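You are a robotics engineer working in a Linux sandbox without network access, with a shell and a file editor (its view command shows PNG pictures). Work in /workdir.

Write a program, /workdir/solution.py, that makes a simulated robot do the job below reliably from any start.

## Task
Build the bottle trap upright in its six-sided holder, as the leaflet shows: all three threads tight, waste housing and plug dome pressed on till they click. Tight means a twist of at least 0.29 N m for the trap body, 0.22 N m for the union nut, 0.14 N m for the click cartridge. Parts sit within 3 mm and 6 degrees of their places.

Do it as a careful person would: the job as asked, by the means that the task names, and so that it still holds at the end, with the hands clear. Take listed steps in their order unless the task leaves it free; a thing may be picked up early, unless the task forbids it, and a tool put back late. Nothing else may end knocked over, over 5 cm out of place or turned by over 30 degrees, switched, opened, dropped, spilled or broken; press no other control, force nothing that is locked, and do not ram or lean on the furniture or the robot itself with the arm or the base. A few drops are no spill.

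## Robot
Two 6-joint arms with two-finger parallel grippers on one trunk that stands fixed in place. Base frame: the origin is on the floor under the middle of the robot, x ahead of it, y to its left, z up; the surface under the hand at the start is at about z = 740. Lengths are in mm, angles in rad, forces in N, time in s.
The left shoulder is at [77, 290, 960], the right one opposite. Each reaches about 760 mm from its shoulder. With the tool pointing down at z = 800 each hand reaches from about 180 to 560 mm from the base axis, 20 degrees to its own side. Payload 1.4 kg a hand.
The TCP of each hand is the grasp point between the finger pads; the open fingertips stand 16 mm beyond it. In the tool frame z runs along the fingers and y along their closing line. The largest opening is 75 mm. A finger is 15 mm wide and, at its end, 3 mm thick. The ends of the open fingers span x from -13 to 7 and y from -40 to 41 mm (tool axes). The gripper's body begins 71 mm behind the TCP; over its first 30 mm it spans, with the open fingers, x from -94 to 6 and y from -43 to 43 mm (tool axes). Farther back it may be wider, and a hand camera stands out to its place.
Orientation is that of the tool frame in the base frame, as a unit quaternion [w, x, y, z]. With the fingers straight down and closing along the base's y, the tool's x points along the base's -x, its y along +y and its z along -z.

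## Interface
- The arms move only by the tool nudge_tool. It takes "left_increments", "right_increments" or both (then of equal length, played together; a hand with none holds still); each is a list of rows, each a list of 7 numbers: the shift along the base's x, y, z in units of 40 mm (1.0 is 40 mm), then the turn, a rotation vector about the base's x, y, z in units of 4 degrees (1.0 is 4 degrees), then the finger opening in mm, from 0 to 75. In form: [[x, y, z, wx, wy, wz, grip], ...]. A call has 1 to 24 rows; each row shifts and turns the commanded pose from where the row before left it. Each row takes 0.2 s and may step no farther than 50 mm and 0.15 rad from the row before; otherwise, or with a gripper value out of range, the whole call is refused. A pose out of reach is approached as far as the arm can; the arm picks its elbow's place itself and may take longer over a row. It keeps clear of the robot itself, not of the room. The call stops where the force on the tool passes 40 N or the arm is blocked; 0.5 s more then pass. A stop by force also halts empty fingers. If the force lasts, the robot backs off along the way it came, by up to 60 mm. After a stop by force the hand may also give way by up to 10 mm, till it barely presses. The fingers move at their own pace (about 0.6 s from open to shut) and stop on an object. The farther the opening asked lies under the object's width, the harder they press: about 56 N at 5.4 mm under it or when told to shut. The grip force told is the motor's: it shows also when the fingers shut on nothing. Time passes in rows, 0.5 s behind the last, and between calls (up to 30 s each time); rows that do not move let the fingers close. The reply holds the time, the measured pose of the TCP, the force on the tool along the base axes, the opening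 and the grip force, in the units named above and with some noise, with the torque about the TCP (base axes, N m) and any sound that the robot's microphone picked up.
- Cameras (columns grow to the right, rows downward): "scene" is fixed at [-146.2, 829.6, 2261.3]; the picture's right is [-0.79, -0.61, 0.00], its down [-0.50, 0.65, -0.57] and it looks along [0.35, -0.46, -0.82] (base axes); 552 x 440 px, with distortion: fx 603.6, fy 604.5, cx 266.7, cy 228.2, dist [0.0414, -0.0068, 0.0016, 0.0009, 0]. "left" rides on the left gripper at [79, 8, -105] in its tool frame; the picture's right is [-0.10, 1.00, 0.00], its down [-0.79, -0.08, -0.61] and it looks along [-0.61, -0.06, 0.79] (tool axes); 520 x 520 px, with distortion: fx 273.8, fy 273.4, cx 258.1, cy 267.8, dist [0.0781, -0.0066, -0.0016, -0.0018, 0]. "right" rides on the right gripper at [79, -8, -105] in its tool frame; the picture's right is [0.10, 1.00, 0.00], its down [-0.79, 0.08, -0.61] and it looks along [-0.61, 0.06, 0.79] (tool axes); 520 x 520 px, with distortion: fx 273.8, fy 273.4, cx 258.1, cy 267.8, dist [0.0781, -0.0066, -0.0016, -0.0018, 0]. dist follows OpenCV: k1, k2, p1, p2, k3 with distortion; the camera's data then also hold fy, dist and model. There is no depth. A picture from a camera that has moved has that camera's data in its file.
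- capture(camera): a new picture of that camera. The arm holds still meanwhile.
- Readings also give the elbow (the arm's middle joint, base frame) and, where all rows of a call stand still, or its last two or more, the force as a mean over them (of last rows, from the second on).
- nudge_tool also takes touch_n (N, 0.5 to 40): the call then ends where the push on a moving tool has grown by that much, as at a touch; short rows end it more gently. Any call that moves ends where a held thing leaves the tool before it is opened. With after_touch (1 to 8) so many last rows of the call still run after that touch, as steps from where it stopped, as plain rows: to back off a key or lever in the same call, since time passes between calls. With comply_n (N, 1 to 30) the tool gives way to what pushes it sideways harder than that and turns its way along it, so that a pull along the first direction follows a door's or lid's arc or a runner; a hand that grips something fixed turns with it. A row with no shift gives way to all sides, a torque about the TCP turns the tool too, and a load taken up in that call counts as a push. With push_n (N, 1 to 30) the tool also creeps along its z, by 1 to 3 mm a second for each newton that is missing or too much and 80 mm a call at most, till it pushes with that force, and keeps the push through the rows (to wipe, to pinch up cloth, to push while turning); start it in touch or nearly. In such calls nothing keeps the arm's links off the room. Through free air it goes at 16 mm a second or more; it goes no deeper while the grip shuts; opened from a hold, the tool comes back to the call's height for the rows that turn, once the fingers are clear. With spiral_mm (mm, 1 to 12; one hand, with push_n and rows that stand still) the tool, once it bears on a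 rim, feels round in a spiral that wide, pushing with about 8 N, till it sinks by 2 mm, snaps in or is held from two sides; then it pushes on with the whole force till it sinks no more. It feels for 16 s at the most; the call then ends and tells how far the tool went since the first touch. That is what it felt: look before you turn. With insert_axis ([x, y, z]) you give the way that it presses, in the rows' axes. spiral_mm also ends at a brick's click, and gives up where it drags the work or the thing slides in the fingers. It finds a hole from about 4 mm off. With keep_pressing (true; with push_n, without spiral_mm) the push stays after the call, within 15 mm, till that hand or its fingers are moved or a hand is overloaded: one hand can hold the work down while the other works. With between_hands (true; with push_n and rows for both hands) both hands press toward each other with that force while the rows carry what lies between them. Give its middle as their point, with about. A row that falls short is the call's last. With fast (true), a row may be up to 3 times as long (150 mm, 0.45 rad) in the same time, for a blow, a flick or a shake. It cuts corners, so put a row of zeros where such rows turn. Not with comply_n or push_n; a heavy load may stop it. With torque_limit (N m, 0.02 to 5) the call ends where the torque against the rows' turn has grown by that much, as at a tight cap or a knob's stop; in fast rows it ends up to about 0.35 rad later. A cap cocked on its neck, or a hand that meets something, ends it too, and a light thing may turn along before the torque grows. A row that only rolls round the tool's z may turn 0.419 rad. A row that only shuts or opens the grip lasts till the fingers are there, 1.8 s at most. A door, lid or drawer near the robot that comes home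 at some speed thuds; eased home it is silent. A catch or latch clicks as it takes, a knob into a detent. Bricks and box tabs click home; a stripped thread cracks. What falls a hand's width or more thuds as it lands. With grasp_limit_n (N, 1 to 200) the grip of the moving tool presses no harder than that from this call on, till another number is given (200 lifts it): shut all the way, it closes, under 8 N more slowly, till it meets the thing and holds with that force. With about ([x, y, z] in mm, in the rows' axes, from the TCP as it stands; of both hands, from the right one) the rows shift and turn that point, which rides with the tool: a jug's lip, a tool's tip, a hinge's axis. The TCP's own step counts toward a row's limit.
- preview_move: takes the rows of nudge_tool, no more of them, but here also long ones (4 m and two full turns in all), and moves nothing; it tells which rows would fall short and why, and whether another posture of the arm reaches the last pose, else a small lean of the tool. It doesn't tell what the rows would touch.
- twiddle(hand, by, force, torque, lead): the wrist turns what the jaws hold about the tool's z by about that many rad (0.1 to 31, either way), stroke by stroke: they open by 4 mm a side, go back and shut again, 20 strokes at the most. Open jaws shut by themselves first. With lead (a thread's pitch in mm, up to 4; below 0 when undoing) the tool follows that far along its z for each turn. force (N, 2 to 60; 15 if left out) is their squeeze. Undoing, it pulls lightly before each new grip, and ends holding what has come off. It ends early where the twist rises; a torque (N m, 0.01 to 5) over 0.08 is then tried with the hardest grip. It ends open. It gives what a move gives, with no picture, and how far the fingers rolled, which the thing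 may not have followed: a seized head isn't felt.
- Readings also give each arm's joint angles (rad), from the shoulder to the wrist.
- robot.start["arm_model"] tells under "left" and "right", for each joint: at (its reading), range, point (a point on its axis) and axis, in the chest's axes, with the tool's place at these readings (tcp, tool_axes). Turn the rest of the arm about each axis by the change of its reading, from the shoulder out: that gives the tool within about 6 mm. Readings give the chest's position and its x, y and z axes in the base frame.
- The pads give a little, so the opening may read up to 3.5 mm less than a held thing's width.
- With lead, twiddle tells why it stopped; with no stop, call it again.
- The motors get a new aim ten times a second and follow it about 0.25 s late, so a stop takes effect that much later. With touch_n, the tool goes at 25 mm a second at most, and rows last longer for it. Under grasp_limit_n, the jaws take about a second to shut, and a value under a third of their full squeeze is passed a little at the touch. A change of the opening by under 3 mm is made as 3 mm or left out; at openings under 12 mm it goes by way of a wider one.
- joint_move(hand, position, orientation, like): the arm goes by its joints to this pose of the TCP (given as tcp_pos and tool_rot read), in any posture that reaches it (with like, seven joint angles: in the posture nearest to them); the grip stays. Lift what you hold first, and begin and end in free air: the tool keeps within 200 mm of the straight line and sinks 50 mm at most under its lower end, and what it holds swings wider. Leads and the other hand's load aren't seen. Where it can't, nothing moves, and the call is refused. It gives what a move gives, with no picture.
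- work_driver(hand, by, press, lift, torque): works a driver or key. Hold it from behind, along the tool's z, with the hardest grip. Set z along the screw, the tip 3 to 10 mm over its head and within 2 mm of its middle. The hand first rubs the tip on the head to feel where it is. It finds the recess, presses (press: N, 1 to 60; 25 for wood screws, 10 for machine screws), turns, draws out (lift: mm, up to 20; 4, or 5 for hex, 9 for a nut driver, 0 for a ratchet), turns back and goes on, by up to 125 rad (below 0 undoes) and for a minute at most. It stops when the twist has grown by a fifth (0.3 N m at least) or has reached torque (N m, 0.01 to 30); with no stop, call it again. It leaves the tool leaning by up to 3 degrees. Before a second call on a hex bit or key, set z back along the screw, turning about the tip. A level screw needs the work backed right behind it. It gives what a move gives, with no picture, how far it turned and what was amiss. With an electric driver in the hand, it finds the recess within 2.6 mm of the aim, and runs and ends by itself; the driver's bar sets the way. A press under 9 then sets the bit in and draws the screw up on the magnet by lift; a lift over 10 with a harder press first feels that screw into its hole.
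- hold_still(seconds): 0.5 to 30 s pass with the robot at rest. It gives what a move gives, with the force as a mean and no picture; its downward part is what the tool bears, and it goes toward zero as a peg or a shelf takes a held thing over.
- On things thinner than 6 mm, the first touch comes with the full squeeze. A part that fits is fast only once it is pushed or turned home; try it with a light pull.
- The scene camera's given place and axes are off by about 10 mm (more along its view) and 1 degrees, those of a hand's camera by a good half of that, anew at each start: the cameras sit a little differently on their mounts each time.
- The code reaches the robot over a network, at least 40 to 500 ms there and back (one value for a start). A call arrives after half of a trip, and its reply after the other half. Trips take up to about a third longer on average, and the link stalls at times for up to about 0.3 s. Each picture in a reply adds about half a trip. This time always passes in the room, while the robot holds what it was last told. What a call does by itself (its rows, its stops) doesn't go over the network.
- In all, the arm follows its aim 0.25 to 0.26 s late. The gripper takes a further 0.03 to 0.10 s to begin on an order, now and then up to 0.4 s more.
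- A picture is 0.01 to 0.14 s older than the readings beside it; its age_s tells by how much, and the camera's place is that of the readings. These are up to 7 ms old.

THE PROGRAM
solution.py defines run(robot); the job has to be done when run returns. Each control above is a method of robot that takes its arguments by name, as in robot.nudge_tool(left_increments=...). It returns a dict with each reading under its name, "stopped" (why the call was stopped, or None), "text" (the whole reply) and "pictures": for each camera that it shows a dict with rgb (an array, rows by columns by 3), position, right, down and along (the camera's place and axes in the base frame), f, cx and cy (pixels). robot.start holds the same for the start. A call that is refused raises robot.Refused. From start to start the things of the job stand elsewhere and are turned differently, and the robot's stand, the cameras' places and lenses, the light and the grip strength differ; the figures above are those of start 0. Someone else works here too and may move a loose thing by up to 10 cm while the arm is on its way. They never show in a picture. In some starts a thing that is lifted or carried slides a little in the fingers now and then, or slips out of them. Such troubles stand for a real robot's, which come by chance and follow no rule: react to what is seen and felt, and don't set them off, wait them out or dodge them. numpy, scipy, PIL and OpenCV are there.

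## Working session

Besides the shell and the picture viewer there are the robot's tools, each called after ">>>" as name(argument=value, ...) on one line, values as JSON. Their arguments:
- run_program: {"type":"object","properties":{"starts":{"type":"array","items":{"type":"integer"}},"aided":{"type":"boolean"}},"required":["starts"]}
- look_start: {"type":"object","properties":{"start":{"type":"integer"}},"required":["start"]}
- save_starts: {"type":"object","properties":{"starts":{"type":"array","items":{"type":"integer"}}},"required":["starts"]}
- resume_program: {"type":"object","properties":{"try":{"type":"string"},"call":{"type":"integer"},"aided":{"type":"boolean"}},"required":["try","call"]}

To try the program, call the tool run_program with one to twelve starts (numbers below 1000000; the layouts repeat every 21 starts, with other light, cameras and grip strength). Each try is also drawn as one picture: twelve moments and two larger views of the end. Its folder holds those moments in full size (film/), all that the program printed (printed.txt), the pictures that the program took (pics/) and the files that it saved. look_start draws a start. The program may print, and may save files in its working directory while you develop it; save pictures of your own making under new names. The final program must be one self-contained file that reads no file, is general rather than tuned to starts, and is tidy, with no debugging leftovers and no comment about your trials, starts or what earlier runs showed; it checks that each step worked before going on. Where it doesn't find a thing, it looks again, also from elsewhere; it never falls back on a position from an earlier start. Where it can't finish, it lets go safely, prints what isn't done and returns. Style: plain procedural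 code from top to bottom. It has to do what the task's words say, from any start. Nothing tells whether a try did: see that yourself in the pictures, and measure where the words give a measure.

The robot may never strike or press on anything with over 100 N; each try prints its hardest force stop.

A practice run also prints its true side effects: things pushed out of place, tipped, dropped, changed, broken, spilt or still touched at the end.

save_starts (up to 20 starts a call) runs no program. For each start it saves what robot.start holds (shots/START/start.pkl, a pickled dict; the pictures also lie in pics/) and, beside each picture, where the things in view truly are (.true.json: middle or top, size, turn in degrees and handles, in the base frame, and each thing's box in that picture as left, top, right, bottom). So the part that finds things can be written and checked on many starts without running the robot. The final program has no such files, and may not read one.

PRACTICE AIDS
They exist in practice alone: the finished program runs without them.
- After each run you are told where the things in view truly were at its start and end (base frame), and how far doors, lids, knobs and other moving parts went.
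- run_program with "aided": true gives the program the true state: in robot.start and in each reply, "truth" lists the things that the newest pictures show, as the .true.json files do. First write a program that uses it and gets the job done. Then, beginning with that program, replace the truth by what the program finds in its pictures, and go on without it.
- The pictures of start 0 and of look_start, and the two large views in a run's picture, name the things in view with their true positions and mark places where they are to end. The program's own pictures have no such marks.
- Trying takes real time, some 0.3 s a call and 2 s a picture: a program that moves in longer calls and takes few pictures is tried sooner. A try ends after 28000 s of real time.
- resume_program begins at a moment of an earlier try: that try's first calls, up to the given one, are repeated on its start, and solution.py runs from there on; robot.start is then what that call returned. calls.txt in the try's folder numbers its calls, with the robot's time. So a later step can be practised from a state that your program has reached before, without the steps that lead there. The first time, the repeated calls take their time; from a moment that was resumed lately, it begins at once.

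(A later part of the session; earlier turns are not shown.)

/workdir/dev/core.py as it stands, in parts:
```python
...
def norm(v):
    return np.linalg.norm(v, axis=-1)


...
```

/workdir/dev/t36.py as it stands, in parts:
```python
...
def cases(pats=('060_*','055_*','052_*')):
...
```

```bash
cd /workdir/dev; cat t36.py lr.py xlog.py xdrop.py xcommon.py r1.py sub.py; ls ../runs | tail -70 | tr '\n' ' '
```

```text
exec(open('lr.py').read())
import sys,re
def cases(pats=('060_*','055_*','052_*')):
    out=[]
    for pat in pats:
      for d in sorted(glob.glob('/workdir/runs/'+pat)):
        run=d.split('/')[-1]; L=open(d+'/log.txt').read().split('\n')
        for i,l in enumerate(L):
            if 'FIND AGAIN' in l and ('dropped' in L[i-2] or 'slipped' in L[i-2]):
                k=int(l.split()[0]); name=l.split()[3]
                near=np.array(re.search(r'\[([^\]]*)\]',l).group(1).split(),float)
                ends=[int(m.split()[0]) for m in L[i+1:i+5] if m.split()[1:2]==['found']]
                later=[m for m in L[i+1:] if 'T[%s '%name in m]
                t=re.search(r'T\[\w+ \[(.*?), (.*?)\] yaw (.*?) tilt (.*?) z \[(.*?), (.*?)\]',later[0] if later else l)
                out.append(SimpleNamespace(run=run,k=k,name=name,near=near,ends=sorted(set(ends)),t=np.array(t.groups(),float)))
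    return out
if __name__=='__main__':
    ims=[]
    for c in cases():
        if '%s:%d'%(c.run[-2:],c.k) in sys.argv[1:]:
            load(c.run,c.k); V=pics(c.run,c.k+1,c.ends[-1]); mid=np.r_[c.t[:2],c.t[4:].mean()]
            print(c.run,c.name,c.near,c.t,[v.k for v in V])
            for v in ([v for v in V if shows(v,mid[None])[0]]+V)[:3]:
                im=crop_draw(v,mid,80,[],size=260); cv2.putText(im,'%s %d'%(c.run[-2:],v.k),(3,14),0,.5,(255,255,0),1); ims.append(im)
    while len(ims)%6: ims.append(0*ims[0])
    cv2.imwrite('a.png',np.vstack([np.hstack(ims[k:k+6]) for k in range(0,len(ims),6)])[...,::-1])
exec(open('dv.py').read())
import glob, json, time
SHORT={'trap cup':'cup','cup seal':'seal','trap body':'body','dip tube':'tube','cone washer':'washer','union nut':'nut','waste housing':'housing','basin gasket':'gasket','waste strainer':'strainer','click cartridge':'cartridge','plug dome':'dome'}
H={**{k:(520,100,0) for k in (2,4,9,10,11,14,15,19)},7:(520,50,0),**{k:(520,0,0) for k in (0,1,12,17)},6:(520,-50,0),8:(520,-100,0),18:(520,-100,0),5:(520,-300,0),13:(570,-150,0),**{k:(514.2,-228.6,-45) for k in (3,16,20)}}
def rdir(run): return glob.glob(f'/workdir/runs/{run}')[0]
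def load(run,n=None):
    d=rdir(run); fs=sorted(glob.glob(d+'/state_*.pkl'),key=lambda f:int(f.split('_')[-1][:-4]))
    f=fs[0] if n is None else fs[-1] if n<0 else d+'/state_%d.pkl'%n
    st,T,more=pickle.load(open(f,'rb')); vars(S).clear(); vars(S).update(st); return T,more
def pics(run,lo=1,hi=99999,gap=75.):
    views=[]; S.gap={h:gap for h in SIDE}
    calls=[int(l.split()[0]) for l in open(rdir(run)+'/calls.txt') if 'capture' in l]
    fs=[f for f in sorted(glob.glob(rdir(run)+'/pics/*.png'),key=lambda f:int(f.split('/')[-1].split('_')[0])) if int(f.split('/')[-1].split('_')[0])]
    for k,f in zip(calls[len(calls)-len(fs):],fs):
        cam=f[:-4].split('_')[-1]
        if lo<=k<=hi and cam in SIDE:
            j=json.load(open(f[:-4]+'.json')); j['rgb']=cv2.imread(f)[...,::-1].copy(); views.append(make_view(j,cam)); views[-1].k=k
    return views
def recal():
    S.errors={h:ERROR_USUAL.copy() for h in SIDE}; S.world*=0
    for _ in range(6): update_errors()
def show_fit(views,name,pose,r=50):
    c=centre_of(name,pose); ims=[]
    for v in views:
        im=crop_draw(v,c,r,[trace(v,part_outline(name),pose)[0]],size=330); cv2.putText(im,'%d %s'%(v.k,v.hand[0]),(3,14),0,.5,(255,255,0),1); ims.append(im)
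    return ims
def defaults():
    for k,v in dict(motor={},trail={h:0. for h in SIDE},tried=[]).items():
        if not hasattr(S,k): setattr(S,k,v)
_load=load
def load(run,n=None):
    r=_load(run,n); defaults(); return r
def replay(run,start,hi=119):
    """redo the calibration from a run's pictures"""
    st=load_start(start); begin(FakeRobot(st))
    f=sorted(glob.glob(rdir(run)+'/pics/*scene.png'))[-1]; j=json.load(open(f[:-4]+'.json')); j['rgb']=cv2.imread(f)[...,::-1].copy()
    find_workplace([make_view(j)]); V=pics(run,3,hi)
    for h in SIDE: measure_mount([v for v in V if v.hand==h][:6])
    for v in V: locate_view(v); learn_from(v)
    for v in V: locate_view(v)
    return V
import pickle, time, os, traceback
SHORT={'trap cup':'cup','cup seal':'seal','trap body':'body','dip tube':'tube','cone washer':'washer','union nut':'nut','waste housing':'housing','basin gasket':'gasket','waste strainer':'strainer','click cartridge':'cartridge','plug dome':'dome'}
TRUTH={}; VERB=[0]; LOG=open('log.txt','w'); DEPTH=[0]; OPEN=[]; NSHOT=[0]
exec(open('/workdir/dev/dbg.py').read())
def log(*a): print('%4d'%getattr(getattr(S,'robot',0),'n',0),' '*DEPTH[0],*a,file=LOG,flush=True)
class Spy:
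    def __init__(s,r,n=0): s.r=r; s.start=r.start; s.take(r.start); s.n=n; s.Refused=r.Refused
    def take(s,reply):
        for t in reply.get('truth') or []:
            if t['name'] in SHORT: TRUTH[SHORT[t['name']]]=t
        return reply
    def __getattr__(s,n):
        def call(**k):
            s.n+=1; r=s.take(getattr(s.r,n)(**k))
            if n!='capture' and (r['stopped'] and 'torque' not in str(r['stopped']) or 'heard' in r['text'] or 'reach' in r['text']): log('!!',r['stopped'],extra_text(r)[:200])
            return r
        return call
def extra_text(r): return ' | '.join(l for l in r['text'].split('\n') if not l.startswith(('left_','right_','time','chest','head pan','left joints allow','right joints allow','stops so far')) and l.strip())
def tr(n):
    if n not in TRUTH: return ''
    t=TRUTH[n]; return 'T[%s %s yaw %s tilt %s z %s]'%(n,t['centre'][:2],t['yaw'],t['tilt'],t['foot_top_z'])
def checkpoint(**more):
    pickle.dump(({k:v for k,v in vars(S).items() if k not in('robot','finds')},TRUTH,more),open('state_%d.pkl'%S.robot.n,'wb'))
def restore(robot,run,n):
    d,T,more=pickle.load(open(f'/workdir/runs/{run}/state_{n}.pkl','rb')); vars(S).update(dict(motor={},trail={h:0. for h in SIDE},tried=[])); vars(S).update(d); TRUTH.update(T); S.robot=Spy(robot,n); return more
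def report(tag,hand):
    r=S.reply; log('%-8s'%tag,'at',here(hand)[0].round(1),'lag',(aim(hand)[0]-here(hand)[0]).round(1),'F',r[hand+'_contact_force'],'T',r[hand+'_torque'],'gap',r[hand+'_finger_gap'])
def flush_shots():
    for v,k in OPEN:
        M=[m for m in v.marks if len(m[1])]
        if len(M)>3: M=[max(M,key=lambda m:m[0])]
        if not M: continue
        P=np.vstack([m[1] for m in M]); c=(P.min(0)+P.max(0))/2
        try:
            im=crop_draw(v,c,max(norm(P-c).max()*1.1,35),[m[1] for m in M],size=400)
            cv2.putText(im,'%d %s '%(k,v.hand[0])+' '.join('%.2f'%m[0] for m in M),(3,14),0,.5,(255,255,0),1); cv2.imwrite('s%04d.jpg'%k,im[...,::-1])
        except Exception: pass
    del OPEN[:-1]
def wrap_fn(name,before=None,after=None,indent=True):
    f=globals()[name]
    def g(*a,**k):
        if before: before(*a,**k)
        DEPTH[0]+=indent
        try: r=f(*a,**k)
        finally: DEPTH[0]-=indent
        if after: after(r,*a,**k)
        return r
    globals()[name]=g
def _looked(v,cam):
    if len(OPEN)>1: flush_shots()
    v.marks=[]; OPEN.append((v,S.robot.n))
wrap_fn('look',after=_looked)
def _located(f,views,outline,*a):
    for view in views:
        if any(view is v for v,_ in OPEN) and not S.unseen: view.marks.append((f.support,trace(view,outline,f.pose)[0]))
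wrap_fn('locate',after=_located)
REC=[]
wrap_fn('note',after=lambda r,*a: hasattr(S,'command') and REC.append(('n',S.robot.n,dict(S.read),dict(S.command),{h:(r[h+'_contact_force'],r[h+'_torque']) for h in SIDE})),indent=False)
def _reg(s,view,others):
    REC.append(('r',S.robot.n,view.hand,s,view.marks[-1][0] if view.marks else 0,view.read))
    log('reg',view.hand[0],s.round(1),'%.2f/%d'%(view.marks[-1][0],len(view.marks[-1][1])) if view.marks else ''); view.marks=[]
wrap_fn('register',after=_reg)
wrap_fn('see_in_tower',after=lambda f,views,name,poses,anchor,*a: log('see',name,'%.2f(%.2f)/%d'%(f.support,f.least,f.count),'moved',(f.point-place(poses[0],anchor*UP)).round(1),'at',(f.point-S.fixed['holder'][0]).round(1),'lean',(f.pose[1][:2,2]/DEG).round(1),tr(name)))
wrap_fn('see_resting',after=lambda f,view,name,pose,within: log('resting',name,within,'%.2f/%d'%(f.support,f.count),(f.pose[0]-pose[0]).round(1),(turn_vector(f.pose[1]@pose[1].T)/DEG).round(1),tr(name)))
wrap_fn('see_held',after=lambda f,view,name: log('held',name,'%.2f/%d'%(f.support,f.count),(compose(invert(view.tool),f.pose)[0]-S.hold[view.hand].pose[0]).round(1),(turn_vector(compose(invert(view.tool),f.pose)[1]@S.hold[view.hand].pose[1].T)/DEG).round(1),'gap',view.gap,tr(name)))
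def _stage(tag):
    def f(*a,**k):
        checkpoint(stage=tag,args=a); log('=====',tag,*[x for x in a if isinstance(x,str)],'t%.0f'%S.reply['time'],'cpu%.0f'%time.process_time())
    return f
for _n in ('build_in','put_in','tighten','shift_part','check_seat','flatten_ring'): wrap_fn(_n,before=_stage(_n))
wrap_fn('take',before=lambda n,h,w,*a: log('take',n,h,w[0],(np.array(w[1:])/DEG).round(),'q2 %.2f'%inverse(h,compose(S.places[n],grasp(n,*w)),True)[2]),after=lambda r,n,h,*a: log('taken',r,'gap',S.gap[h]))
wrap_fn('plan_direct',after=lambda r,n,o: log('direct',n,len(o),'%.2f'%r[0]))
wrap_fn('plan_move',after=lambda r,n,*a: log('move',n,'%.2f'%r[0],r[3][0].round() if len(r)>1 else ''))
FITS=[]
wrap_fn('fit_resting',after=lambda f,v,n,*a: FITS.append((f,n)))
wrap_fn('find_parts',before=lambda *a,**k: FITS.clear(),after=lambda r,v,names,*a,**k: log('found',len(v),'missing',r,' '.join('%s %.2f%s'%(n,max([f.score for f,m in FITS if m==n],default=0),centre_of(n,S.places[n]).round() if n in S.places else '') for n in names)))
wrap_fn('find_again',before=lambda n,near,*a,**k: log('FIND AGAIN',n,near.round(),tr(n)),after=lambda r,n,*a,**k: log('found again',S.places[n][0].round(),S.places[n][1][:,2],tr(n)))
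wrap_fn('survey',after=lambda r: log('holder',S.fixed['holder'][0],bearing(S.fixed['holder'][1][:,0])/DEG,'leaflet',S.fixed['leaflet'][0],*[tr(n) for n in PARTS]))
wrap_fn('watch',after=lambda r,h,*a: log('watch',S.watcher,here(h)[0].round()))
wrap_fn('lower',after=lambda r,h,s,ax,d,*a: report('lowered %.1f of %.1f'%(r,d),h))
wrap_fn('press',after=lambda r,h,m: report('pressed %s'%r,h))
wrap_fn('see_seated',after=lambda f,n,*a: log('SEAT',n,'%.2f'%f.support,f.miss.round(1),(f.lean[:2]/DEG).round(1)))
wrap_fn('press_ring',before=lambda n,h,l: log('PRESS RING',n,l.round(2)))
def _trouble(self,*a): Exception.__init__(self,*a); log('TROUBLE',*a)
Trouble.__init__=_trouble
wrap_fn('plan_strokes',after=lambda r,*a: log('strokes',(np.array(r)/DEG).round()))
wrap_fn('screw',before=lambda *a: VERB.__setitem__(0,1),after=lambda r,n,h: (VERB.__setitem__(0,0),log('screwed',n,round(r/DEG))))
wrap_fn('send',after=lambda r,h,p,*a,**k: VERB[0] and (VERB[0]>1 or len(p)<3 and S.grip[h]==0 and not k or 'torque_limit' in k) and report('send%d'%len(p),h),indent=False)
_run=run
def guarded(f,*a):
    try: f(*a)
    except Exception: log(traceback.format_exc()); print(traceback.format_exc()[-600:])
    finally: flush_shots(); pickle.dump(REC,open('rec.pkl','wb')); log('END t%.0f'%S.reply['time'],'cpu%.0f'%time.process_time(),*[tr(n) for n in S.built])
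def run(robot): guarded(_run,Spy(robot))
ARMED=[None]; DROPPED=set(); RNG=[None]; PDROP=0.65
_put_in0,_send0=put_in,send
def put_in(name,hand,yaw):
    if RNG[0] is None: RNG[0]=np.random.default_rng(int(1000*sum(S.robot.start['left_tcp_pos'])))
    if name not in DROPPED:
        DROPPED.add(name); ARMED[0]=name if RNG[0].random()<PDROP else None
    return _put_in0(name,hand,yaw)
def send(hand,path,*a,**k):
    if ARMED[0] and hand in S.hold and len(path)>=4:
        ARMED[0]=None; n=int(RNG[0].integers(1,max(2,min(int(len(path)*0.7),16)))); rows=[]
        for i,pose in enumerate(path[:n+3]):
            b=S.command[hand]; rows.append([*((pose[0]-b[0])/40),*(turn_vector(pose[1]@b[1].T)/(4*DEG)),0. if i<=n else 75.]); S.command[hand]=pose
        note(S.robot.nudge_tool(**{hand+'_increments':np.array(rows).tolist()}))
        S.lost_at,S.grip[hand]=here(hand)[0],75.0
        log('DROPPED',S.hold[hand].name,n,len(path),S.lost_at.round())
        raise Trouble(f"the {S.hold.pop(hand).name} was dropped")
    return _send0(hand,path,*a,**k)
import pickle, time
SHORT={'trap cup':'cup','cup seal':'seal','trap body':'body','dip tube':'tube','cone washer':'washer','union nut':'nut','waste housing':'housing','basin gasket':'gasket','waste strainer':'strainer','click cartridge':'cartridge','plug dome':'dome'}
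TRUTH={}
class Spy:
    def __init__(s,r,n=0): s.r=r; s.start=r.start; s.take(r.start); s.n=n
    def take(s,reply):
        for t in reply.get('truth') or []:
            if t['name'] in SHORT: TRUTH[SHORT[t['name']]]=t
        return reply
    def __getattr__(s,n):
        def call(**k):
            s.n+=1; return s.take(getattr(s.r,n)(**k))
        return call
def checkpoint(**more):
    save_state('state_%d.pkl'%S.robot.n,**more); print('CHECKPOINT',S.robot.n,'t',S.reply['time'])
def restore(robot,run,n):
    more=resume(robot,run,'state_%d.pkl'%n); S.robot.n=n; return more
def snap(cam,c=None,r=50,tag=''):
    v=look(cam); c=v.tool[0] if c is None else np.array(c,float); k=len(SHOTS); SHOTS.append((v,k)); v.marks=[]; v.snap=(c,r,tag); return v
def truth_places():
    for n,t in TRUTH.items():
        S.places[n]=(np.array([*t['centre'][:2],max(t['foot_top_z'][0],740) if n!='cartridge' else 715.]),np.eye(3))
def save_state(f='state.pkl',**more):
    pickle.dump(({k:v for k,v in vars(S).items() if k not in('robot',)},TRUTH,more),open(f,'wb'))
def truth_pose(n,t):
    c=np.array(t['centre'],float); R=rz(t['yaw']*DEG)
    if t['tilt']>45:
        if n=='body': R=R@rx(np.pi/2+.04)@rz(-0.25); return c-R@[8.5,0,36]+[0,0,0],R
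        R=R@rx(np.pi/2); return c-R@[0,0,29],R
    if n=='cup': R=R@rz(np.pi/6)
    return np.array([*c[:2],t['foot_top_z'][0]]),R
def truth_places(shift=np.zeros(3)):
    for n,t in TRUTH.items(): p=truth_pose(n,t); S.places[n]=(p[0]+shift,p[1])
np.set_printoptions(precision=2,suppress=True,linewidth=170)
exec(open('/workdir/dev/dbg.py').read())
SHOTS=[]
_locate=locate
def locate(views,outline,guesses,spread):
    f=_locate(views,outline,guesses,spread)
    for view in views:
        P=trace(view,outline,f.pose)[0]
        if not hasattr(view,'marks'): view.marks=[]; SHOTS.append((view,len(SHOTS)))
        view.marks.append((f.support,P))
    return f
_sit=see_in_tower
def see_in_tower(views,name,poses,anchor,*a):
    f=_sit(views,name,poses,anchor,*a); print('   see',name,'%.2f(%.2f)/%d'%(f.support,f.least,f.count),'moved',f.point-place(poses[0],anchor*UP),'at',f.point-S.fixed['holder'][0],'lean',f.pose[1][:2,2]/DEG,'| truth',tr(name) if name in TRUTH else ''); return f
_reg=register
def register(view,others):
    s=_reg(view,others); print('   reg',view.hand,s,'%.2f/%d'%(view.marks[-1][0],len(view.marks[-1][1]))); view.marks=[]; return s
def dump_shots():
    for v,k in SHOTS:
        M=[m for m in v.marks if len(m[1])]
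        if hasattr(v,'snap'):
            im=crop_draw(v,v.snap[0],v.snap[1],[m[1] for m in M],size=400); cv2.putText(im,'%d %s '%(k,v.snap[2]),(3,14),0,.5,(255,255,0),1); cv2.imwrite('s%03d.png'%k,im[...,::-1]); continue
        if len(M)>3: M=[max(M,key=lambda m:m[0])]
        if not M: cv2.imwrite('s%03d.png'%k,v.rgb[...,::-1]); continue
        P=np.vstack([m[1] for m in M]); c=(P.min(0)+P.max(0))/2
        im=crop_draw(v,c,max(norm(P-c).max()*1.1,35),[m[1] for m in M],size=400)
        cv2.putText(im,'%d %s '%(k,v.hand[0])+' '.join('%.2f'%m[0] for m in M),(3,14),0,.5,(255,255,0),1); cv2.imwrite('s%03d.png'%k,im[...,::-1])
def report(tag,hand):
    r=S.reply; print('%-10s'%tag,'t%.0f'%r['time'],'at',here(hand)[0],'lag',aim(hand)[0]-here(hand)[0],turn_vector(aim(hand)[1]@here(hand)[1].T)/DEG,'F',r[hand+'_contact_force'],'T',r[hand+'_torque'],'gap',r[hand+'_finger_gap'],r[hand+'_grasp_force'],r['stopped'] or '',extra_text(r))
def extra_text(r): return ' | '.join(l for l in r['text'].split('\n') if not l.startswith(('left_','right_','time','chest','head pan','left joints allow','right joints allow')) and l.strip())
def resume(robot,run,f='state.pkl'):
    d,T,more=pickle.load(open(f'/workdir/runs/{run}/{f}','rb')); vars(S).update(d); TRUTH.update(T); S.robot=Spy(robot); note(robot.start if 'time' in robot.start and 'left_tcp_pos' in robot.start else S.reply); return more
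def start_aided(robot):
    begin(Spy(robot)); S.built=[]; S.hold={}; truth_places()
    for h in SIDE: park(h)
    find_workplace([look('scene')]); truth_places()
    for h in SIDE: calibrate(h); park(h)
    c=np.array(TRUTH['seal']['centre']); truth_places(); print('holder',S.fixed['holder'][0],[S.errors[h][:6]/DEG for h in SIDE])
def x_pick(name,within=14,plan=None):
    for attempt in range(3):
        _,hand,way,yaw=plan or plan_direct(name,pick_options(name,S.places[name])); print('==',name,hand,way[0],np.array(way[1:])/DEG,_)
        hold=grasp(name,*way); pose=S.places[name]
        S.grip[hand]=opening_for(name,way[0]); travel(hand,backed(compose(pose,hold)))
        v=look(hand); f=see_resting(v,name,pose,within); print('seen',f.support,f.count,f.pose[0]-pose[0],turn_vector(f.pose[1]@pose[1].T)/DEG)
        if f.support>0.35: break
        S.places[name]=truth_pose(name,TRUTH[name]); shift_by(hand,[0,0,20])
    pose=f.pose; goal=compose(pose,hold); go_straight(hand,backed(goal,30)); go_straight(hand,goal,10); report('at part',hand); settle(hand,goal); report('settled',hand)
    v=look(hand); f=see_resting(v,name,pose,3); print('seen',f.support,f.count,f.pose[0]-pose[0],turn_vector(f.pose[1]@pose[1].T)/DEG)
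    goal=(compose(f.pose,hold)[0],goal[1]); settle(hand,goal); report('settled',hand)
    at=here(hand); S.hold[hand]=compose(invert(at),f.pose); print('hold err',S.hold[hand][0]-invert(hold)[0])
    S.hold[hand]=(S.hold[hand][0]*[1,0,1]+invert(hold)[0]*[0,1,0],invert(hold)[1])
    set_grip(hand,0,grasp_limit_n=PARTS[name].squeeze); report('closed',hand)
    del S.places[name]; shift_by(hand,[0,0,15],8); go_straight(hand,backed(aim(hand),40)); report('lifted',hand)
    v=look(hand); f=see_held(v,name); h=compose(invert(v.tool),f.pose); print('held',f.support,f.count,h[0]-S.hold[hand][0],turn_vector(h[1]@S.hold[hand][1].T)/DEG); S.hold[hand]=h
    S.load[hand]=part_balls(name,h)
    return hand,way,yaw
def x_hover(name,hand,yaw,gap=13):
    mate=PARTS[name].mate; top=(PARTS[mate].seat if mate in PARTS else 0)+top_of(mate)
    above=max(rise(name),top-PARTS[name].seat)+gap; goal=compose(seat_pose(name,yaw,above),invert(S.hold[hand]))
    travel(hand,(goal[0]+[0,0,14],goal[1])); go_straight(hand,goal,5); report('hover',hand)
    print('watch',watch(OTHER[hand],S.fixed['holder'][0]+top*UP,[goal,(goal[0]-above*UP,goal[1]),backed((goal[0]-above*UP,goal[1]))]),here(OTHER[hand])[0])
def x_release(name,hand,way,yaw):
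    if not PARTS[name].grips[0][2]: go_straight(hand,here(hand))
    set_grip(hand,opening_for(name,way[0]) if not PARTS[name].grips[0][2] else 14); S.load[hand]=np.zeros((0,4)); S.places[name]=seat_pose(name,yaw)
    if name not in S.built: S.built.append(name)
    go_straight(hand,backed(aim(hand)),10); x_check(name,hand)
def x_check(name,hand,within=5):
    views,_=look_at_tower(hand,True,[(name,S.places[name])]); f=see_in_tower(views,name,[S.places[name]],top_of(name)/2,[],upright_spread(name,within/2,2)); return f
def tr(n): t=TRUTH[n]; return '%s %s yaw %s tilt %s z %s'%(n,t['centre'][:2],t['yaw'],t['tilt'],t['foot_top_z'])
def x_screw(name,foot,pitch,limit,target,strokes=12,step=5):
    hand,tilt,hi,lo=plan_strokes(name,foot); print('strokes',hand,tilt/DEG,hi/DEG,lo/DEG); op=min(PARTS[name].grips[0][0]+14,75); S.grip[hand]=op
    travel(hand,backed(stroke_pose(name,foot,hi,tilt),30)); v=look(hand)
    tower=[("holder", S.fixed["holder"])] + [(o, S.places[o] if o!=name else (foot,S.places[o][1])) for o in S.built]
    sh=-register(v,[(name,(foot,S.places[name][1]))]); print('shift',sh); foot=foot+sh*[1,1,0.5]
    g=stroke_pose(name,foot,hi,tilt); go_straight(hand,g,8); settle(hand,g); bias=aim(hand)[0]-here(hand)[0]; tot=0
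    for k in range(strokes):
        set_grip(hand,0,grasp_limit_n=200); R0=here(hand)[1]; n=int((hi-lo)/(step*DEG))+1
        r=follow(hand,[stroke_pose(name,foot+bias-[0,0,1+pitch*(hi-a)/6.283],a,tilt) for a in np.linspace(hi,lo,n+1)[1:]],torque_limit=limit)
        t=-turn_vector(here(hand)[1]@R0.T)[2]; tot+=t; foot=foot-[0,0,pitch*t/6.283]
        snap(hand,None,60); print('stroke %.0f tot %.0f'%(t/DEG,tot/DEG),'T',r[hand+'_torque'],'F',r[hand+'_contact_force'],S.gap[hand],tr(name),'housing',TRUTH['housing']['yaw'],extra_text(r)[30:])
        a=bearing(-aim(hand)[1][:,0]) 
        if r['stopped']:
            checkpoint(hand=hand,tilt=tilt)
            for j in range(40):
                c=aim(hand); Q=rz(-1.5*DEG); r=follow(hand,[(foot+Q@(c[0]-foot),Q@c[1])]); print('  %.1f'%(-turn_vector(here(hand)[1]@R0.T)[2]/DEG),r[hand+'_torque'],S.gap[hand],extra_text(r))
                if r[hand+'_torque'][2]>target or r['stopped'] or 'crack' in r['text']: break
            go_straight(hand,here(hand)); set_grip(hand,op); go_straight(hand,backed(aim(hand)),10); return hand
        set_grip(hand,op); follow(hand,[stroke_pose(name,foot+bias,b,tilt) for b in np.linspace(a,hi,int((hi-a)/0.12)+2)[1:]])
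    return hand
def x_step(name,depth,free=0):
    hand,way,yaw=x_pick(name); print(tr(name)); x_hover(name,hand,yaw); checkpoint(hand=hand,way=way,yaw=yaw)
    goal,axis=line_up(name,hand,yaw,True); start=goal[0]+2*axis,goal[1]; steer(hand,start,3); settle(hand,start); checkpoint(hand=hand,way=way,yaw=yaw,goal=goal,axis=axis)
    S.xs=start,axis
    if depth:
        d=lower(hand,start,axis,depth+2,free+2)-2; report('down %.1f'%d,hand); look(hand); print(tr(name)); checkpoint(hand=hand,way=way,yaw=yaw,goal=goal,axis=axis)
    return hand,way,yaw
def x_creep(name,hand,start,axis,most,step=2,stop=3.5,every=4,others=()):
    for k in range(int(most/step)):
        at,R=aim(hand); miss=start[0]-here(hand)[0]; r=follow(hand,[(at+0.3*(miss-(miss@axis)*axis)*((here(hand)[0]-aim(hand)[0])@axis<3)-step*axis,R)])
        report('%.1f'%((start[0]-here(hand)[0])@axis-2),hand)
        if k%every==every-1: snap(OTHER[hand],here(hand)[0],45); print(tr(name),*[tr(o) for o in others])
        if (here(hand)[0]-aim(hand)[0])@axis>stop or r['stopped'] or 'click' in r['text']: break
    snap(OTHER[hand],here(hand)[0],45); print(tr(name),*[tr(o) for o in others])
def x_press(name,hand,start,axis,most,step=1.5,fmax=30,every=4,others=()):
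    for k in range(int(most/step)):
        at,R=aim(hand); miss=start[0]-here(hand)[0]; r=follow(hand,[(at+0.7*(miss-(miss@axis)*axis)-step*axis,R)])
        report('%.1f'%((start[0]-here(hand)[0])@axis-2),hand)
        if k%every==every-1: snap(OTHER[hand],here(hand)[0],45); print(tr(name),*[tr(o) for o in others])
        if r[hand+'_contact_force'][2]>fmax or r['stopped'] or 'click' in r['text']: break
    snap(OTHER[hand],here(hand)[0],45); print(tr(name),*[tr(o) for o in others])
_send=send; VERB=[0]
def send(hand,path,**o):
    r=_send(hand,path,**o)
    if VERB[0]:
        report('send',hand)
        if VERB[0]>1 and "torque_limit" in o: look(hand); print(*[tr(n) for n in VERB[1:]])
    return r

def x_stage(name):
    plan=plan_move(name,S.places[name],pick_options(name,S.places[name])); hand,way,staged=x_pick(name,plan=plan); print('staged',staged[0],staged[1][:,2])
    goal=compose(staged,grasp(name,*way)); travel(hand,(goal[0]+40*UP,goal[1])); start=goal[0]+8*UP,goal[1]; go_straight(hand,start,8); settle(hand,start)
    print('lowered',lower(hand,start,UP,12,8)); go_straight(hand,here(hand)); set_grip(hand,opening_for(name,way[0])); S.load[hand]=np.zeros((0,4)); go_straight(hand,backed(aim(hand)),10)
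    f=see_resting(look(hand),name,staged,14); print('seen',f.support,f.pose[0]-staged[0],tr(name)); S.places[name]=f.pose; checkpoint()
def main(robot):
    more=restore(robot,'060_start86',520)
    build_in('washer'); build_in('nut'); tighten('nut'); build_in('housing')
def run(robot): guarded(main,robot)
def sub(f,a,b,n=1):
    s=open('src/'+f).read(); assert s.count(a)>=1,(f,a); open('src/'+f,'w').write(s.replace(a,b) if n==0 else s.replace(a,b,n))
def refn(f,name,new):
    """replace a top-level function"""
    import re
    s=open('src/'+f).read(); m=re.search(r'^def %s\(.*?(?=^\S|\Z)'%name,s[:],re.S|re.M)
    i=s.index('def %s('%name); j=i+4
    m=re.search(r'\n\n\n(?=\S)',s[i:]); j=i+m.start() if m else len(s.rstrip('\n'))
    open('src/'+f,'w').write(s[:i]+new.strip('\n')+s[j:])
049_start46 049_start47 049_start48 049_start58 050_start46 051_start49 051_start50 051_start51 051_start52 051_start53 051_start55 051_start56 051_start57 051_start59 051_start60 051_start61 051_start62 052_start49 052_start50 052_start51 052_start52 052_start53 052_start55 052_start56 052_start57 052_start59 052_start60 052_start61 052_start62 053_start46 053_start47 053_start49 053_start53 053_start55 053_start58 053_start60 053_start63 053_start66 053_start72 053_start73 053_start83 054_start55 055_start46 055_start47 055_start49 055_start53 055_start55 055_start58 055_start60 055_start63 055_start66 055_start72 055_start73 055_start83 056_start60 057_start58 059_start46 060_start84 060_start85 060_start86 060_start87 060_start88 060_start89 060_start90 060_start91 060_start92 060_start93 060_start94 060_start95 061_start86 
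```

```bash
cd /workdir/dev; export OMP_NUM_THREADS=1; cat > t37.py <<'E'
import sys; sys.argv=sys.argv[:1]
exec(open('t36.py').read().split("if __name__")[0])
for c in cases(('060_*','055_*','052_*','049_*','046_*')):
    print(c.run,c.k,'%-9s'%c.name,c.near.round(),c.t,c.ends,'d=%.0f'%norm(c.near[:2]-c.t[:2]))
E
python3 t37.py; cat dbg.py dv.py; grep -l "slipped" ../runs/0[45]*/log.txt
```

```text
060_start84 108 cup       [513.  -4. 830.] [532. -55. -41.  22. 742. 825.] [114, 122, 154] d=54
060_start85 103 cup       [530.  62. 834.] [ 547.  115. -150.    0.  740.  798.] [108] d=56
060_start85 243 body      [ 411. -129.  955.] [ 386. -198.  -85.   92.  725.  808.] [247] d=73
060_start85 363 tube      [589. 215. 926.] [594. 270. 168.   0. 740. 840.] [367] d=55
060_start85 438 washer    [ 538. -178.  915.] [ 544. -216.  -95.    0.  740.  748.] [442] d=38
060_start85 835 housing   [515. 154. 967.] [503. 314. 110. 180. 740. 789.] [839] d=160
060_start85 979 gasket    [414. -74. 976.] [473. -66. 160. 169. 738. 761.] [983] d=60
060_start85 1091 strainer  [416.  64. 981.] [ 472.  124. -130.    0.  740.  762.] [1095] d=82
060_start85 1193 cartridge [ 333. -497.  838.] [ 326. -499.   -6.   90.  736.  767.] [1198] d=7
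060_start85 1466 dome      [ 637. -228.  903.] [ 656. -284.   33.    0.  740.  762.] [1470] d=59
060_start86 156 seal      [477.  23. 842.] [486.   7. -75.   9. 739. 754.] [161] d=18
060_start86 287 body      [419.  87. 879.] [398. -37. 174.  92. 730. 822.] [291] d=126
060_start86 433 tube      [525. 163. 981.] [592. 170.  44.  90. 736. 776.] [437] d=67
060_start86 549 washer    [475. -88. 932.] [526. -70.  13. 180. 740. 748.] [553] d=54
060_start86 705 nut       [ 492.  380. 1023.] [571. 385.  95.   0. 740. 764.] [709] d=79
060_start86 855 housing   [565. 203. 981.] [592. 235. -27.   0. 740. 789.] [859] d=42
060_start87 135 cup       [ 463. -175.  835.] [ 437. -136.  110.    0.  740.  798.] [140] d=47
060_start87 157 cup       [ 417. -144.  831.] [ 446. -187.   53.   82.  731.  807.] [163] d=52
060_start87 442 tube      [ 545. -159.  958.] [468. -98.  81.  90. 735. 777.] [446] d=98
060_start88 101 cup       [514. 102. 832.] [548. 167. -73.   0. 748. 806.] [107] d=73
060_start88 184 seal      [520.  82. 848.] [493. -19.  63. 165. 738. 761.] [189] d=105
060_start88 270 body      [464. 339. 898.] [453. 316. 143.   0. 740. 812.] [274] d=25
060_start88 392 tube      [530. 132. 988.] [618. 200. 107.  90. 733. 779.] [396] d=111
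060_start88 509 washer    [478. -99. 932.] [ 499. -116.  -83.  180.  746.  754.] [513] d=27
060_start89 155 cup       [ 511. -239.  828.] [ 436. -250.   78.  179.  740.  800.] [162] d=76
060_start90 98 cup       [511.  51. 904.] [495.  40. 157.  72. 725. 816.] [102] d=19
060_start90 279 seal      [492. -97. 844.] [ 489. -160. -135.   14.  738.  760.] [284] d=63
060_start90 547 tube      [525. -20. 978.] [550. 126. 149.  90. 738. 774.] [551] d=148
060_start91 161 seal      [519. -48. 856.] [ 484.  -69. -118.   15.  739.  760.] [166] d=41
060_start91 241 body      [602. 134. 853.] [620.  22. -48.  92. 725. 808.] [246] d=113
060_start91 476 washer    [519. -79. 939.] [ 554. -172.   53.    0.  740.  748.] [480] d=99
060_start91 614 nut       [641. 381. 857.] [648. 442. -13.   0. 740. 764.] [619] d=61
060_start91 831 gasket    [ 386. -285.  931.] [ 357. -301.  107.    0.  740.  748.] [835] d=33
060_start91 1003 cartridge [ 557.  -81. 1003.] [ 704. -244.   48.   90.  736.  767.] [1007] d=219
060_start91 1283 dome      [372. -15. 915.] [454.  -7. 142.   0. 740. 762.] [1287] d=82
060_start92 174 seal      [ 485. -252.  869.] [ 392. -288.  -73.  180.  740.  744.] [179] d=100
060_start92 467 tube      [ 574.  -40. 1083.] [661.  45. 133.  90. 738. 774.] [471] d=122
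060_start93 136 cup       [512. 101. 834.] [449. 225.  68.  90. 731. 805.] [141] d=139
060_start93 269 seal      [503.  73. 889.] [478.   0. -96.   0. 740. 744.] [273] d=77
060_start93 458 body      [368. 117. 879.] [238. 277. 154.  92. 725. 808.] [462] d=206
060_start93 482 body      [332. 375. 944.] [ 310.  478. -160.   92.  725.  808.] [487] d=105
060_start93 504 body      [340. 428. 826.] [ 310.  463. -159.   92.  725.  808.] [510] d=46
060_start93 685 washer    [482. -55. 955.] [598. -80. 150.   0. 740. 748.] [689] d=119
060_start93 785 nut       [511. 443. 878.] [ 471.  452. -174.    0.  740.  764.] [789, 797, 830] d=41
060_start94 101 cup       [511. 102. 833.] [ 404.   47. -116.   90.  734.  802.] [107] d=120
060_start95 99 cup       [470. 182. 935.] [ 644.  271. -162.    0.  740.  798.] [103] d=195
060_start95 194 seal      [ 412. -136.  919.] [ 453. -103.  -81.   17.  746.  774.] [198] d=53
060_start95 258 body      [503. 396. 857.] [472. 512. 179.  92. 725. 808.] [263] d=120
060_start95 383 tube      [497. 112. 988.] [ 379.  188. -124.   90.  734.  778.] [387] d=140
060_start95 599 nut       [ 594.  203. 1006.] [661. 196.  30.   0. 740. 764.] [603] d=67
060_start95 746 housing   [ 596.  292. 1031.] [783. 329.  80. 180. 740. 789.] [750] d=191
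055_start47 779 strainer  [356.  44. 891.] [398.  24.  59. 180. 740. 762.] [784] d=47
055_start53 910 dome      [377. -65. 803.] [ 388. -125.   41.    0.  740.  762.] [916] d=61
055_start73 960 dome      [577. -32. 778.] [585. -34. 157.   0. 740. 762.] [967] d=8
import pickle
np.set_printoptions(precision=2,suppress=True,linewidth=170)
def montage(ims,n,f):
    H=max(i.shape[0] for i in ims);W=max(i.shape[1] for i in ims)
    M=np.zeros((H*((len(ims)+n-1)//n),W*n,3),np.uint8)
    for j,im in enumerate(ims): M[(j//n)*H:(j//n)*H+im.shape[0],(j%n)*W:(j%n)*W+im.shape[1]]=im
    cv2.imwrite(f,M[...,::-1])
def draw(view,Ps,box=None,z=3,size=None,pad=12,gamma=1,cols=((255,0,255),(0,255,255),(255,255,0))):
    if not isinstance(Ps,list): Ps=[Ps]
    im=view.rgb; uvs=[pixels(view,P) for P in Ps]; uv=np.concatenate(uvs)
    if gamma!=1: im=(255*(im/255.)**gamma).astype(np.uint8)
    if box is None: box=np.clip(np.r_[uv.min(0)-pad,uv.max(0)+pad].astype(int),0,max(im.shape))
    box=np.array(box)
    if box[2]-box[0]<4 or box[3]-box[1]<4: box=np.array([0,0,520,520])
    if size: z=size/max(box[2]-box[0],box[3]-box[1])
    out=cv2.resize(im[box[1]:box[3],box[0]:box[2]],None,fx=z,fy=z,interpolation=cv2.INTER_CUBIC)
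    for k,uv in enumerate(uvs):
        for u in np.clip(uv,-999,999): cv2.circle(out,tuple(int(v) for v in ((u-box[:2]+0.5)*z-0.5)*16),13,cols[k%len(cols)],-1,cv2.LINE_AA,4)
    return out
def outl(view,outline,pose): return place(pose,outline(place(invert(pose),view.pose[0]))[0])
class FakeRobot:
    def __init__(s,st): s.start=st
def load_start(i): return pickle.load(open(f'/workdir/shots/{i}/start.pkl','rb'))
def truth_of(i):
    import json; T={}
    for j in (i%21,i%21+21):
        for c in ('scene','left','right'):
            try:
                for t in json.load(open(f'/workdir/shots/{j}/pics/000_{c}.true.json'))['things']: T[t['name']]=t
            except FileNotFoundError: pass
    return T
def load_state(run):
    d,T,more=pickle.load(open(f'/workdir/runs/{run}/state.pkl','rb')); vars(S).update(d); return T,more
def crop(view,c,r,size=380,gamma=1,upright=True):
    """picture around a 3D point, turned so that up is up"""
    uv=pixels(view,c); k=r*view.lens['f']/((c-view.pose[0])@view.pose[1][:,2])
    d=pixels(view,c+[0,0,1.])-uv; a=np.degrees(np.arctan2(d[0],-d[1])) if upright else 0
    M=cv2.getRotationMatrix2D(tuple(map(float,uv)),a,size/2/k); M[:,2]+=size/2-uv
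    im=view.rgb if gamma==1 else (255*(view.rgb/255.)**gamma).astype(np.uint8)
    return cv2.warpAffine(im,M,(size,size),flags=cv2.INTER_CUBIC),M
def crop_draw(view,c,r,Ps,size=380,gamma=1,cols=((255,0,255),(0,255,255),(255,255,0))):
    im,M=crop(view,c,r,size,gamma)
    for k,P in enumerate(Ps):
        if len(P):
            for u in np.clip(pixels(view,P)@M[:,:2].T+M[:,2],-999,999): cv2.circle(im,tuple(int(x) for x in u*16),12,cols[k%len(cols)],-1,cv2.LINE_AA,4)
    return im

def rays(view, uv):
    lens = view.lens
    uv = np.asarray(uv, float)
    points = np.concatenate([(uv - [lens["cx"], lens["cy"]]) / lens["f"], np.ones(uv.shape[:-1] + (1,))], -1)
    for _ in range(12):
        points[..., :2] += 0.85 * (uv - lens_pixels(lens, points)) / lens["f"]
    return points @ view.pose[1].T


for _f in ('core','dbg'): exec(compile(open(f'/workdir/dev/{_f}.py').read(),f'/workdir/dev/{_f}.py','exec'))
../runs/052_start49/log.txt
../runs/052_start51/log.txt
../runs/052_start59/log.txt
../runs/052_start62/log.txt
../runs/055_start47/log.txt
../runs/055_start53/log.txt
../runs/055_start73/log.txt
```

```bash
cd /workdir/dev; cat lg.sh; W=170 ./lg.sh 055_start47 770 900 'reg |see ' | head -70; echo; W=170 ./lg.sh 060_start85 830 930 'reg |see ' | head -50
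```

```text
#!/bin/bash
# lg.sh RUN from to [pattern to drop]
awk -v a=$2 -v b=$3 '$1+0>=a && $1+0<=b' /workdir/runs/$1/log.txt | grep -v "${4:-^$}" | sed 's/  */ /g; s/\[ /[/g; s/ \]/]/g' | cut -c1-${W:-200}
 771 resting strainer 4 0.63/179 [-1.4 0.8 0.7] [0. 0.1 0.] T[strainer [280.0, 76.0] yaw 81.0 tilt 0 z [740.0, 762.0]]
 778 held strainer 0.60/177 [0.1 0. 0.6] [-0. 0. 0.] gap 58.1 T[strainer [271.0, 64.0] yaw 80.0 tilt 0 z [789.0, 812.0]]
 778 taken True gap 58.1
 778 ===== put_in strainer right t1431 cpu141
 779 !! stopped in row 4 (right hand): the held thing left the tool; the commanded pose is now the measured one stopped in row 4 (right hand): the held thing left the too
 779 TROUBLE the strainer slipped out of the fingers
 779 ===== build_in strainer t1434 cpu141
 779 FIND AGAIN strainer [356. 44. 891.] T[strainer [398.0, 24.0] yaw 59.0 tilt 180 z [740.0, 762.0]]
 784 found 2 missing [] strainer 0.68[398. 26. 751.]
 784 found again [398. 26. 762.] [-0. -0. -1.] T[strainer [398.0, 24.0] yaw 59.0 tilt 180 z [740.0, 762.0]]
 784 direct strainer 20 0.00
 784 ===== shift_part strainer t1441 cpu143
 784 move strainer 0.75 [325. -50. 770.]
 784 take strainer right 0 [150. -138. 0.] q2 2.05
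 786 resting strainer 14 0.78/100 [0.9 1.3 -1.3] [-1.3 2.2 0.] T[strainer [398.0, 24.0] yaw 59.0 tilt 180 z [740.0, 762.0]]
 793 resting strainer 4 0.71/91 [-0.3 0. 0.2] [-0.2 0.4 -0.] T[strainer [398.0, 24.0] yaw 59.0 tilt 180 z [740.0, 762.0]]
 797 held strainer 0.66/82 [-3.6 -0.1 1.] [-0. -1. 0.] gap 56.5 T[strainer [383.0, 16.0] yaw 45.0 tilt 179 z [789.0, 812.0]]
 797 taken True gap 56.5
 809 lowered 12.5 of 14.0 at [323.1 -44.4 777.3] lag [-0.8 -0.6 -2.8] F [-2.0, -0.4, 3.7] T [-0.05, 0.03, -0.04] gap 56.5
 813 resting strainer 20 0.21/96 [8.9 -21.2 0.1] [-1.2 -0.3 -21.8] T[strainer [341.0, -84.0] yaw 100.0 tilt 0 z [740.0, 762.0]]
 813 direct strainer 162 0.64
 813 take strainer right 0 [-30. 54. 0.] q2 1.27
 816 resting strainer 14 0.21/154 [17.5 -1.1 0.1] [0.4 0.4 32.5] T[strainer [341.0, -84.0] yaw 100.0 tilt 0 z [740.0, 762.0]]
 816 FIND AGAIN strainer [320. -40. 770.] T[strainer [341.0, -84.0] yaw 100.0 tilt 0 z [740.0, 762.0]]
 821 found 2 missing [] strainer 0.74[341. -83. 751.]
 821 found again [340. -83. 740.] [0. 0. 1.] T[strainer [341.0, -84.0] yaw 100.0 tilt 0 z [740.0, 762.0]]
 821 taken False gap 74.5
 821 direct strainer 227 1.00
 821 take strainer right 0 [45. 30. 0.] q2 2.36
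 823 resting strainer 14 0.65/177 [0.6 1.1 -1.1] [0. 0.1 -0.] T[strainer [341.0, -84.0] yaw 100.0 tilt 0 z [740.0, 762.0]]
 828 resting strainer 4 0.63/177 [0. -0.1 -0.2] [0. 0. 0.] T[strainer [341.0, -84.0] yaw 100.0 tilt 0 z [740.0, 762.0]]
 832 held strainer 0.60/177 [0.5 0. 0.4] [-0. 0. 0.] gap 58.4 T[strainer [328.0, -94.0] yaw 100.0 tilt 0 z [789.0, 811.0]]
 832 taken True gap 58.4
 832 ===== put_in strainer right t1527 cpu148
 836 watch left [476. -172. 1007.]
 838 reg r [-1. -2.1 -0.3] 0.63/380
 838 reg l [3.9 -2.6 -0.8] 0.64/311
 838 see housing 0.67(0.65)/278 moved [-0.2 -0. 0.1] at [-0.2 -0. 217.1] lean [0.2 0.1] T[housing [520.0, -300.0] yaw -103.0 tilt 0 z [908.0, 957.0]]
 838 see strainer 0.57(0.51)/250 moved [-3.3 -0. 1.8] at [-5.6 -2.3 239.8] lean [0.4 -0.] T[strainer [515.0, -302.0] yaw 55.0 tilt 0 z [978.0, 1001.0]]
 843 reg r [-0.9 -1.7 0.1] 0.63/359
 843 reg l [4.1 -2.7 -0.9] 0.63/311
 843 see housing 0.70(0.69)/257 moved [0. -0. -0.1] at [-0.2 -0.1 217.1] lean [0.2 0.1] T[housing [520.0, -300.0] yaw -103.0 tilt 0 z [908.0, 957.0]]
 843 see strainer 0.54(0.45)/241 moved [0.3 0.3 0.2] at [0.1 1. 226.1] lean [0. -0.] T[strainer [521.0, -299.0] yaw 55.0 tilt 0 z [965.0, 987.0]]
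 847 reg r [-1.1 -1.2 0.1] 0.63/359
 847 reg l [4.3 -2.9 -1.] 0.62/311
 847 see housing 0.70(0.69)/254 moved [0. 0. -0.] at [-0.1 -0. 217.1] lean [0.2 0.1] T[housing [520.0, -300.0] yaw -103.0 tilt 0 z [908.0, 957.0]]
 847 see strainer 0.59(0.59)/245 moved [0.8 0.7 -0.5] at [0.6 1. 223.] lean [0.2 -0.] T[strainer [521.0, -299.0] yaw 55.0 tilt 0 z [962.0, 985.0]]
 852 reg r [-1.4 -0.1 -0.3] 0.65/360
 852 reg l [4.5 -2.7 -1.] 0.63/311
 852 see housing 0.70(0.68)/259 moved [0. -0. -0.1] at [-0.1 -0. 217.] lean [0.3 0.1] T[housing [520.0, -300.0] yaw -103.0 tilt 0 z [908.0, 957.0]]
 852 see strainer 0.60(0.60)/246 moved [0.1 1. -0.7] at [0.5 0.5 222.8] lean [0.1 0.] T[strainer [520.0, -299.0] yaw 55.0 tilt 0 z [962.0, 985.0]]
 860 lowered 9.3 of 6.0 at [517.6 -301.4 977.4] lag [1.4 -1. 1.3] F [2.3, -0.6, 1.0] T [0.03, 0.04, 0.02] gap 58.3
 863 ===== check_seat strainer right t1576 cpu152
 865 reg r [-0.6 -1.6 -0.4] 0.70/303
 865 reg l [4.4 -2.3 -0.9] 0.69/260
 865 see strainer 0.66(0.64)/264 moved [-0.3 -0.1 3.1] at [-0.3 -0.1 215.1] lean [0. 0.9] T[strainer [520.0, -300.0] yaw 54.0 tilt 1 z [943.0, 966.0]]
 865 SEAT strainer 0.66 [-0.3 -0.1 3.1] [0. 0.9]
 866 watch right [477. -312. 1005.]
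 868 reg l [4.5 -2.3 -1.] 0.68/260
 868 reg r [-1. -0.8 -0.1] 0.74/236
 868 see strainer 0.65(0.61)/247 moved [0.1 -0.1 3.2] at [0.1 -0.1 215.2] lean [-0.1 1.] T[strainer [520.0, -300.0] yaw 54.0 tilt 1 z [943.0, 966.0]]
 868 SEAT strainer 0.65 [0.1 -0.1 3.2] [-0.1 1.]
 869 watch left [477. -173. 1003.]
 871 reg r [-1. -0.6 -0.1] 0.73/236
 871 reg l [4.7 -2.2 -0.5] 0.68/261
 871 see strainer 0.64(0.59)/243 moved [-0.1 -0.2 3.2] at [-0.1 -0.2 215.2] lean [-0.1 1.] T[strainer [520.0, -300.0] yaw 54.0 tilt 1 z [943.0, 966.0]]
 871 SEAT strainer 0.64 [-0.1 -0.2 3.2] [-0.1 1.]
 872 watch right [477. -312. 1005.]
 874 reg l [4.9 -2. -0.6] 0.66/262
 874 reg r [-1. -0.7 -0.1] 0.73/236

 834 held housing 0.75/210 [-0.2 0. -0.1] [0. 0.1 -0.] gap 56.8 T[housing [445.0, 273.0] yaw -91.0 tilt 0 z [791.0, 840.0]]
 834 taken True gap 56.8
 834 ===== put_in housing left t1252 cpu209
 835 !! None heard: thud
 835 DROPPED housing 3 11 [515. 154. 967.]
 835 TROUBLE the housing was dropped
 835 ===== build_in housing t1254 cpu209
 835 FIND AGAIN housing [515. 154. 967.] T[housing [501.0, 323.0] yaw 110.0 tilt 172 z [738.0, 797.0]]
 839 found 2 missing [] housing 0.74[500. 315. 764.]
 839 found again [500. 315. 788.] [-0. 0. -1.] T[housing [503.0, 314.0] yaw 110.0 tilt 180 z [740.0, 789.0]]
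 839 direct housing 8 0.00
 839 ===== shift_part housing t1259 cpu218
 839 move housing 0.41 [441. 256. 769.]
 839 take housing left 0 [267. -138. 0.] q2 1.35
 841 resting housing 14 0.75/171 [0.9 1.7 -0.3] [-0.3 0.7 0.] T[housing [503.0, 314.0] yaw 110.0 tilt 180 z [740.0, 789.0]]
 850 resting housing 4 0.73/144 [0.4 -1.6 -0.1] [0.8 0.1 -0.1] T[housing [503.0, 314.0] yaw 110.0 tilt 180 z [740.0, 789.0]]
 858 taken False gap 74.5
 858 direct housing 16 0.00
 858 ===== shift_part housing t1291 cpu221
 858 move housing 0.75 [392. 177. 769.]
 858 take housing left 0 [216. -132. 0.] q2 2.12
 860 resting housing 14 0.71/180 [-0.3 0.1 0.] [-0.3 -0.1 0.] T[housing [503.0, 313.0] yaw 108.0 tilt 180 z [740.0, 789.0]]
 867 resting housing 4 0.77/123 [0.3 -0.1 0.4] [-0.1 -0.1 -0.] T[housing [503.0, 313.0] yaw 108.0 tilt 180 z [740.0, 789.0]]
 873 held housing 0.74/115 [-5.7 -0.1 5.6] [0. 1. -0.] gap 55.0 T[housing [490.0, 323.0] yaw 97.0 tilt 178 z [787.0, 838.0]]
 873 taken True gap 55.0
 887 lowered 11.1 of 14.0 at [402.4 204.1 782.8] lag [0.5 1.6 -3.7] F [-2.5, 0.7, 3.8] T [-0.09, 0.01, 0.07] gap 55.0
 891 resting housing 20 0.49/148 [-2.3 -3.5 -0.3] [0.1 -0. 0.4] T[housing [400.0, 199.0] yaw -31.0 tilt 79 z [721.0, 810.0]]
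 891 direct housing 152 0.58
 891 take housing left 0 [36. 42. 0.] q2 1.53
 894 resting housing 14 0.57/212 [0.6 2.6 -3.6] [4.4 -1.5 -0.9] T[housing [400.0, 199.0] yaw -31.0 tilt 79 z [721.0, 810.0]]
 903 resting housing 4 0.50/206 [0.1 1.4 -0.5] [0.7 -0.2 -0.5] T[housing [400.0, 199.0] yaw -31.0 tilt 79 z [721.0, 810.0]]
 909 held housing 0.68/206 [-1. -0.2 2.8] [0.3 -5.6 -0.2] gap 55.5 T[housing [407.0, 217.0] yaw -31.0 tilt 79 z [767.0, 857.0]]
 909 taken True gap 55.5
 909 ===== put_in housing left t1355 cpu226
 912 watch right [447. -96. 972.]
 914 reg l [-2.2 -1.6 -0.1] 0.67/120
 914 reg r [-1.9 -0. 0.4] 0.56/185
 914 see tube 0.64(0.59)/130 moved [1.1 -0.1 -1.2] at [1.1 -0.1 182.8] lean [0.6 -0.5] T[tube [520.0, -1.0] yaw 128.0 tilt 0 z [824.0, 924.0]]
 914 see housing 0.64(0.52)/321 moved [-0.8 1. 0.1] at [-3. -0.9 203.4] lean [0.8 -0.2] T[housing [517.0, -2.0] yaw -172.0 tilt 0 z [944.0, 993.0]]
 918 reg l [-1.6 -0.9 0.4] 0.67/141
 918 reg r [-2. -0.3 0.3] 0.56/185
 918 see tube 0.72(0.69)/113 moved [0.1 0.1 -0.2] at [1.2 0. 182.6] lean [0.6 -0.5] T[tube [520.0, -1.0] yaw 128.0 tilt 0 z [824.0, 924.0]]
 918 see housing 0.66(0.51)/311 moved [0.6 0.2 0.5] at [1.3 -0.6 192.] lean [0.5 -0.1] T[housing [521.0, -1.0] yaw -171.0 tilt 0 z [932.0, 982.0]]
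 922 reg l [-1.1 -1. 0.2] 0.69/150
 922 reg r [-1.9 -0.2 0.3] 0.55/185
 922 see tube 0.74(0.62)/96 moved [-0. 0.1 -0.1] at [1.2 0.1 182.5] lean [0.5 -0.5] T[tube [520.0, -1.0] yaw 128.0 tilt 0 z [824.0, 924.0]]
 922 see housing 0.64(0.45)/311 moved [0.1 0.2 0.] at [1.7 0.1 187.] lean [0.7 -0.4] T[housing [521.0, 0.0] yaw -171.0 tilt 0 z [927.0, 977.0]]
```

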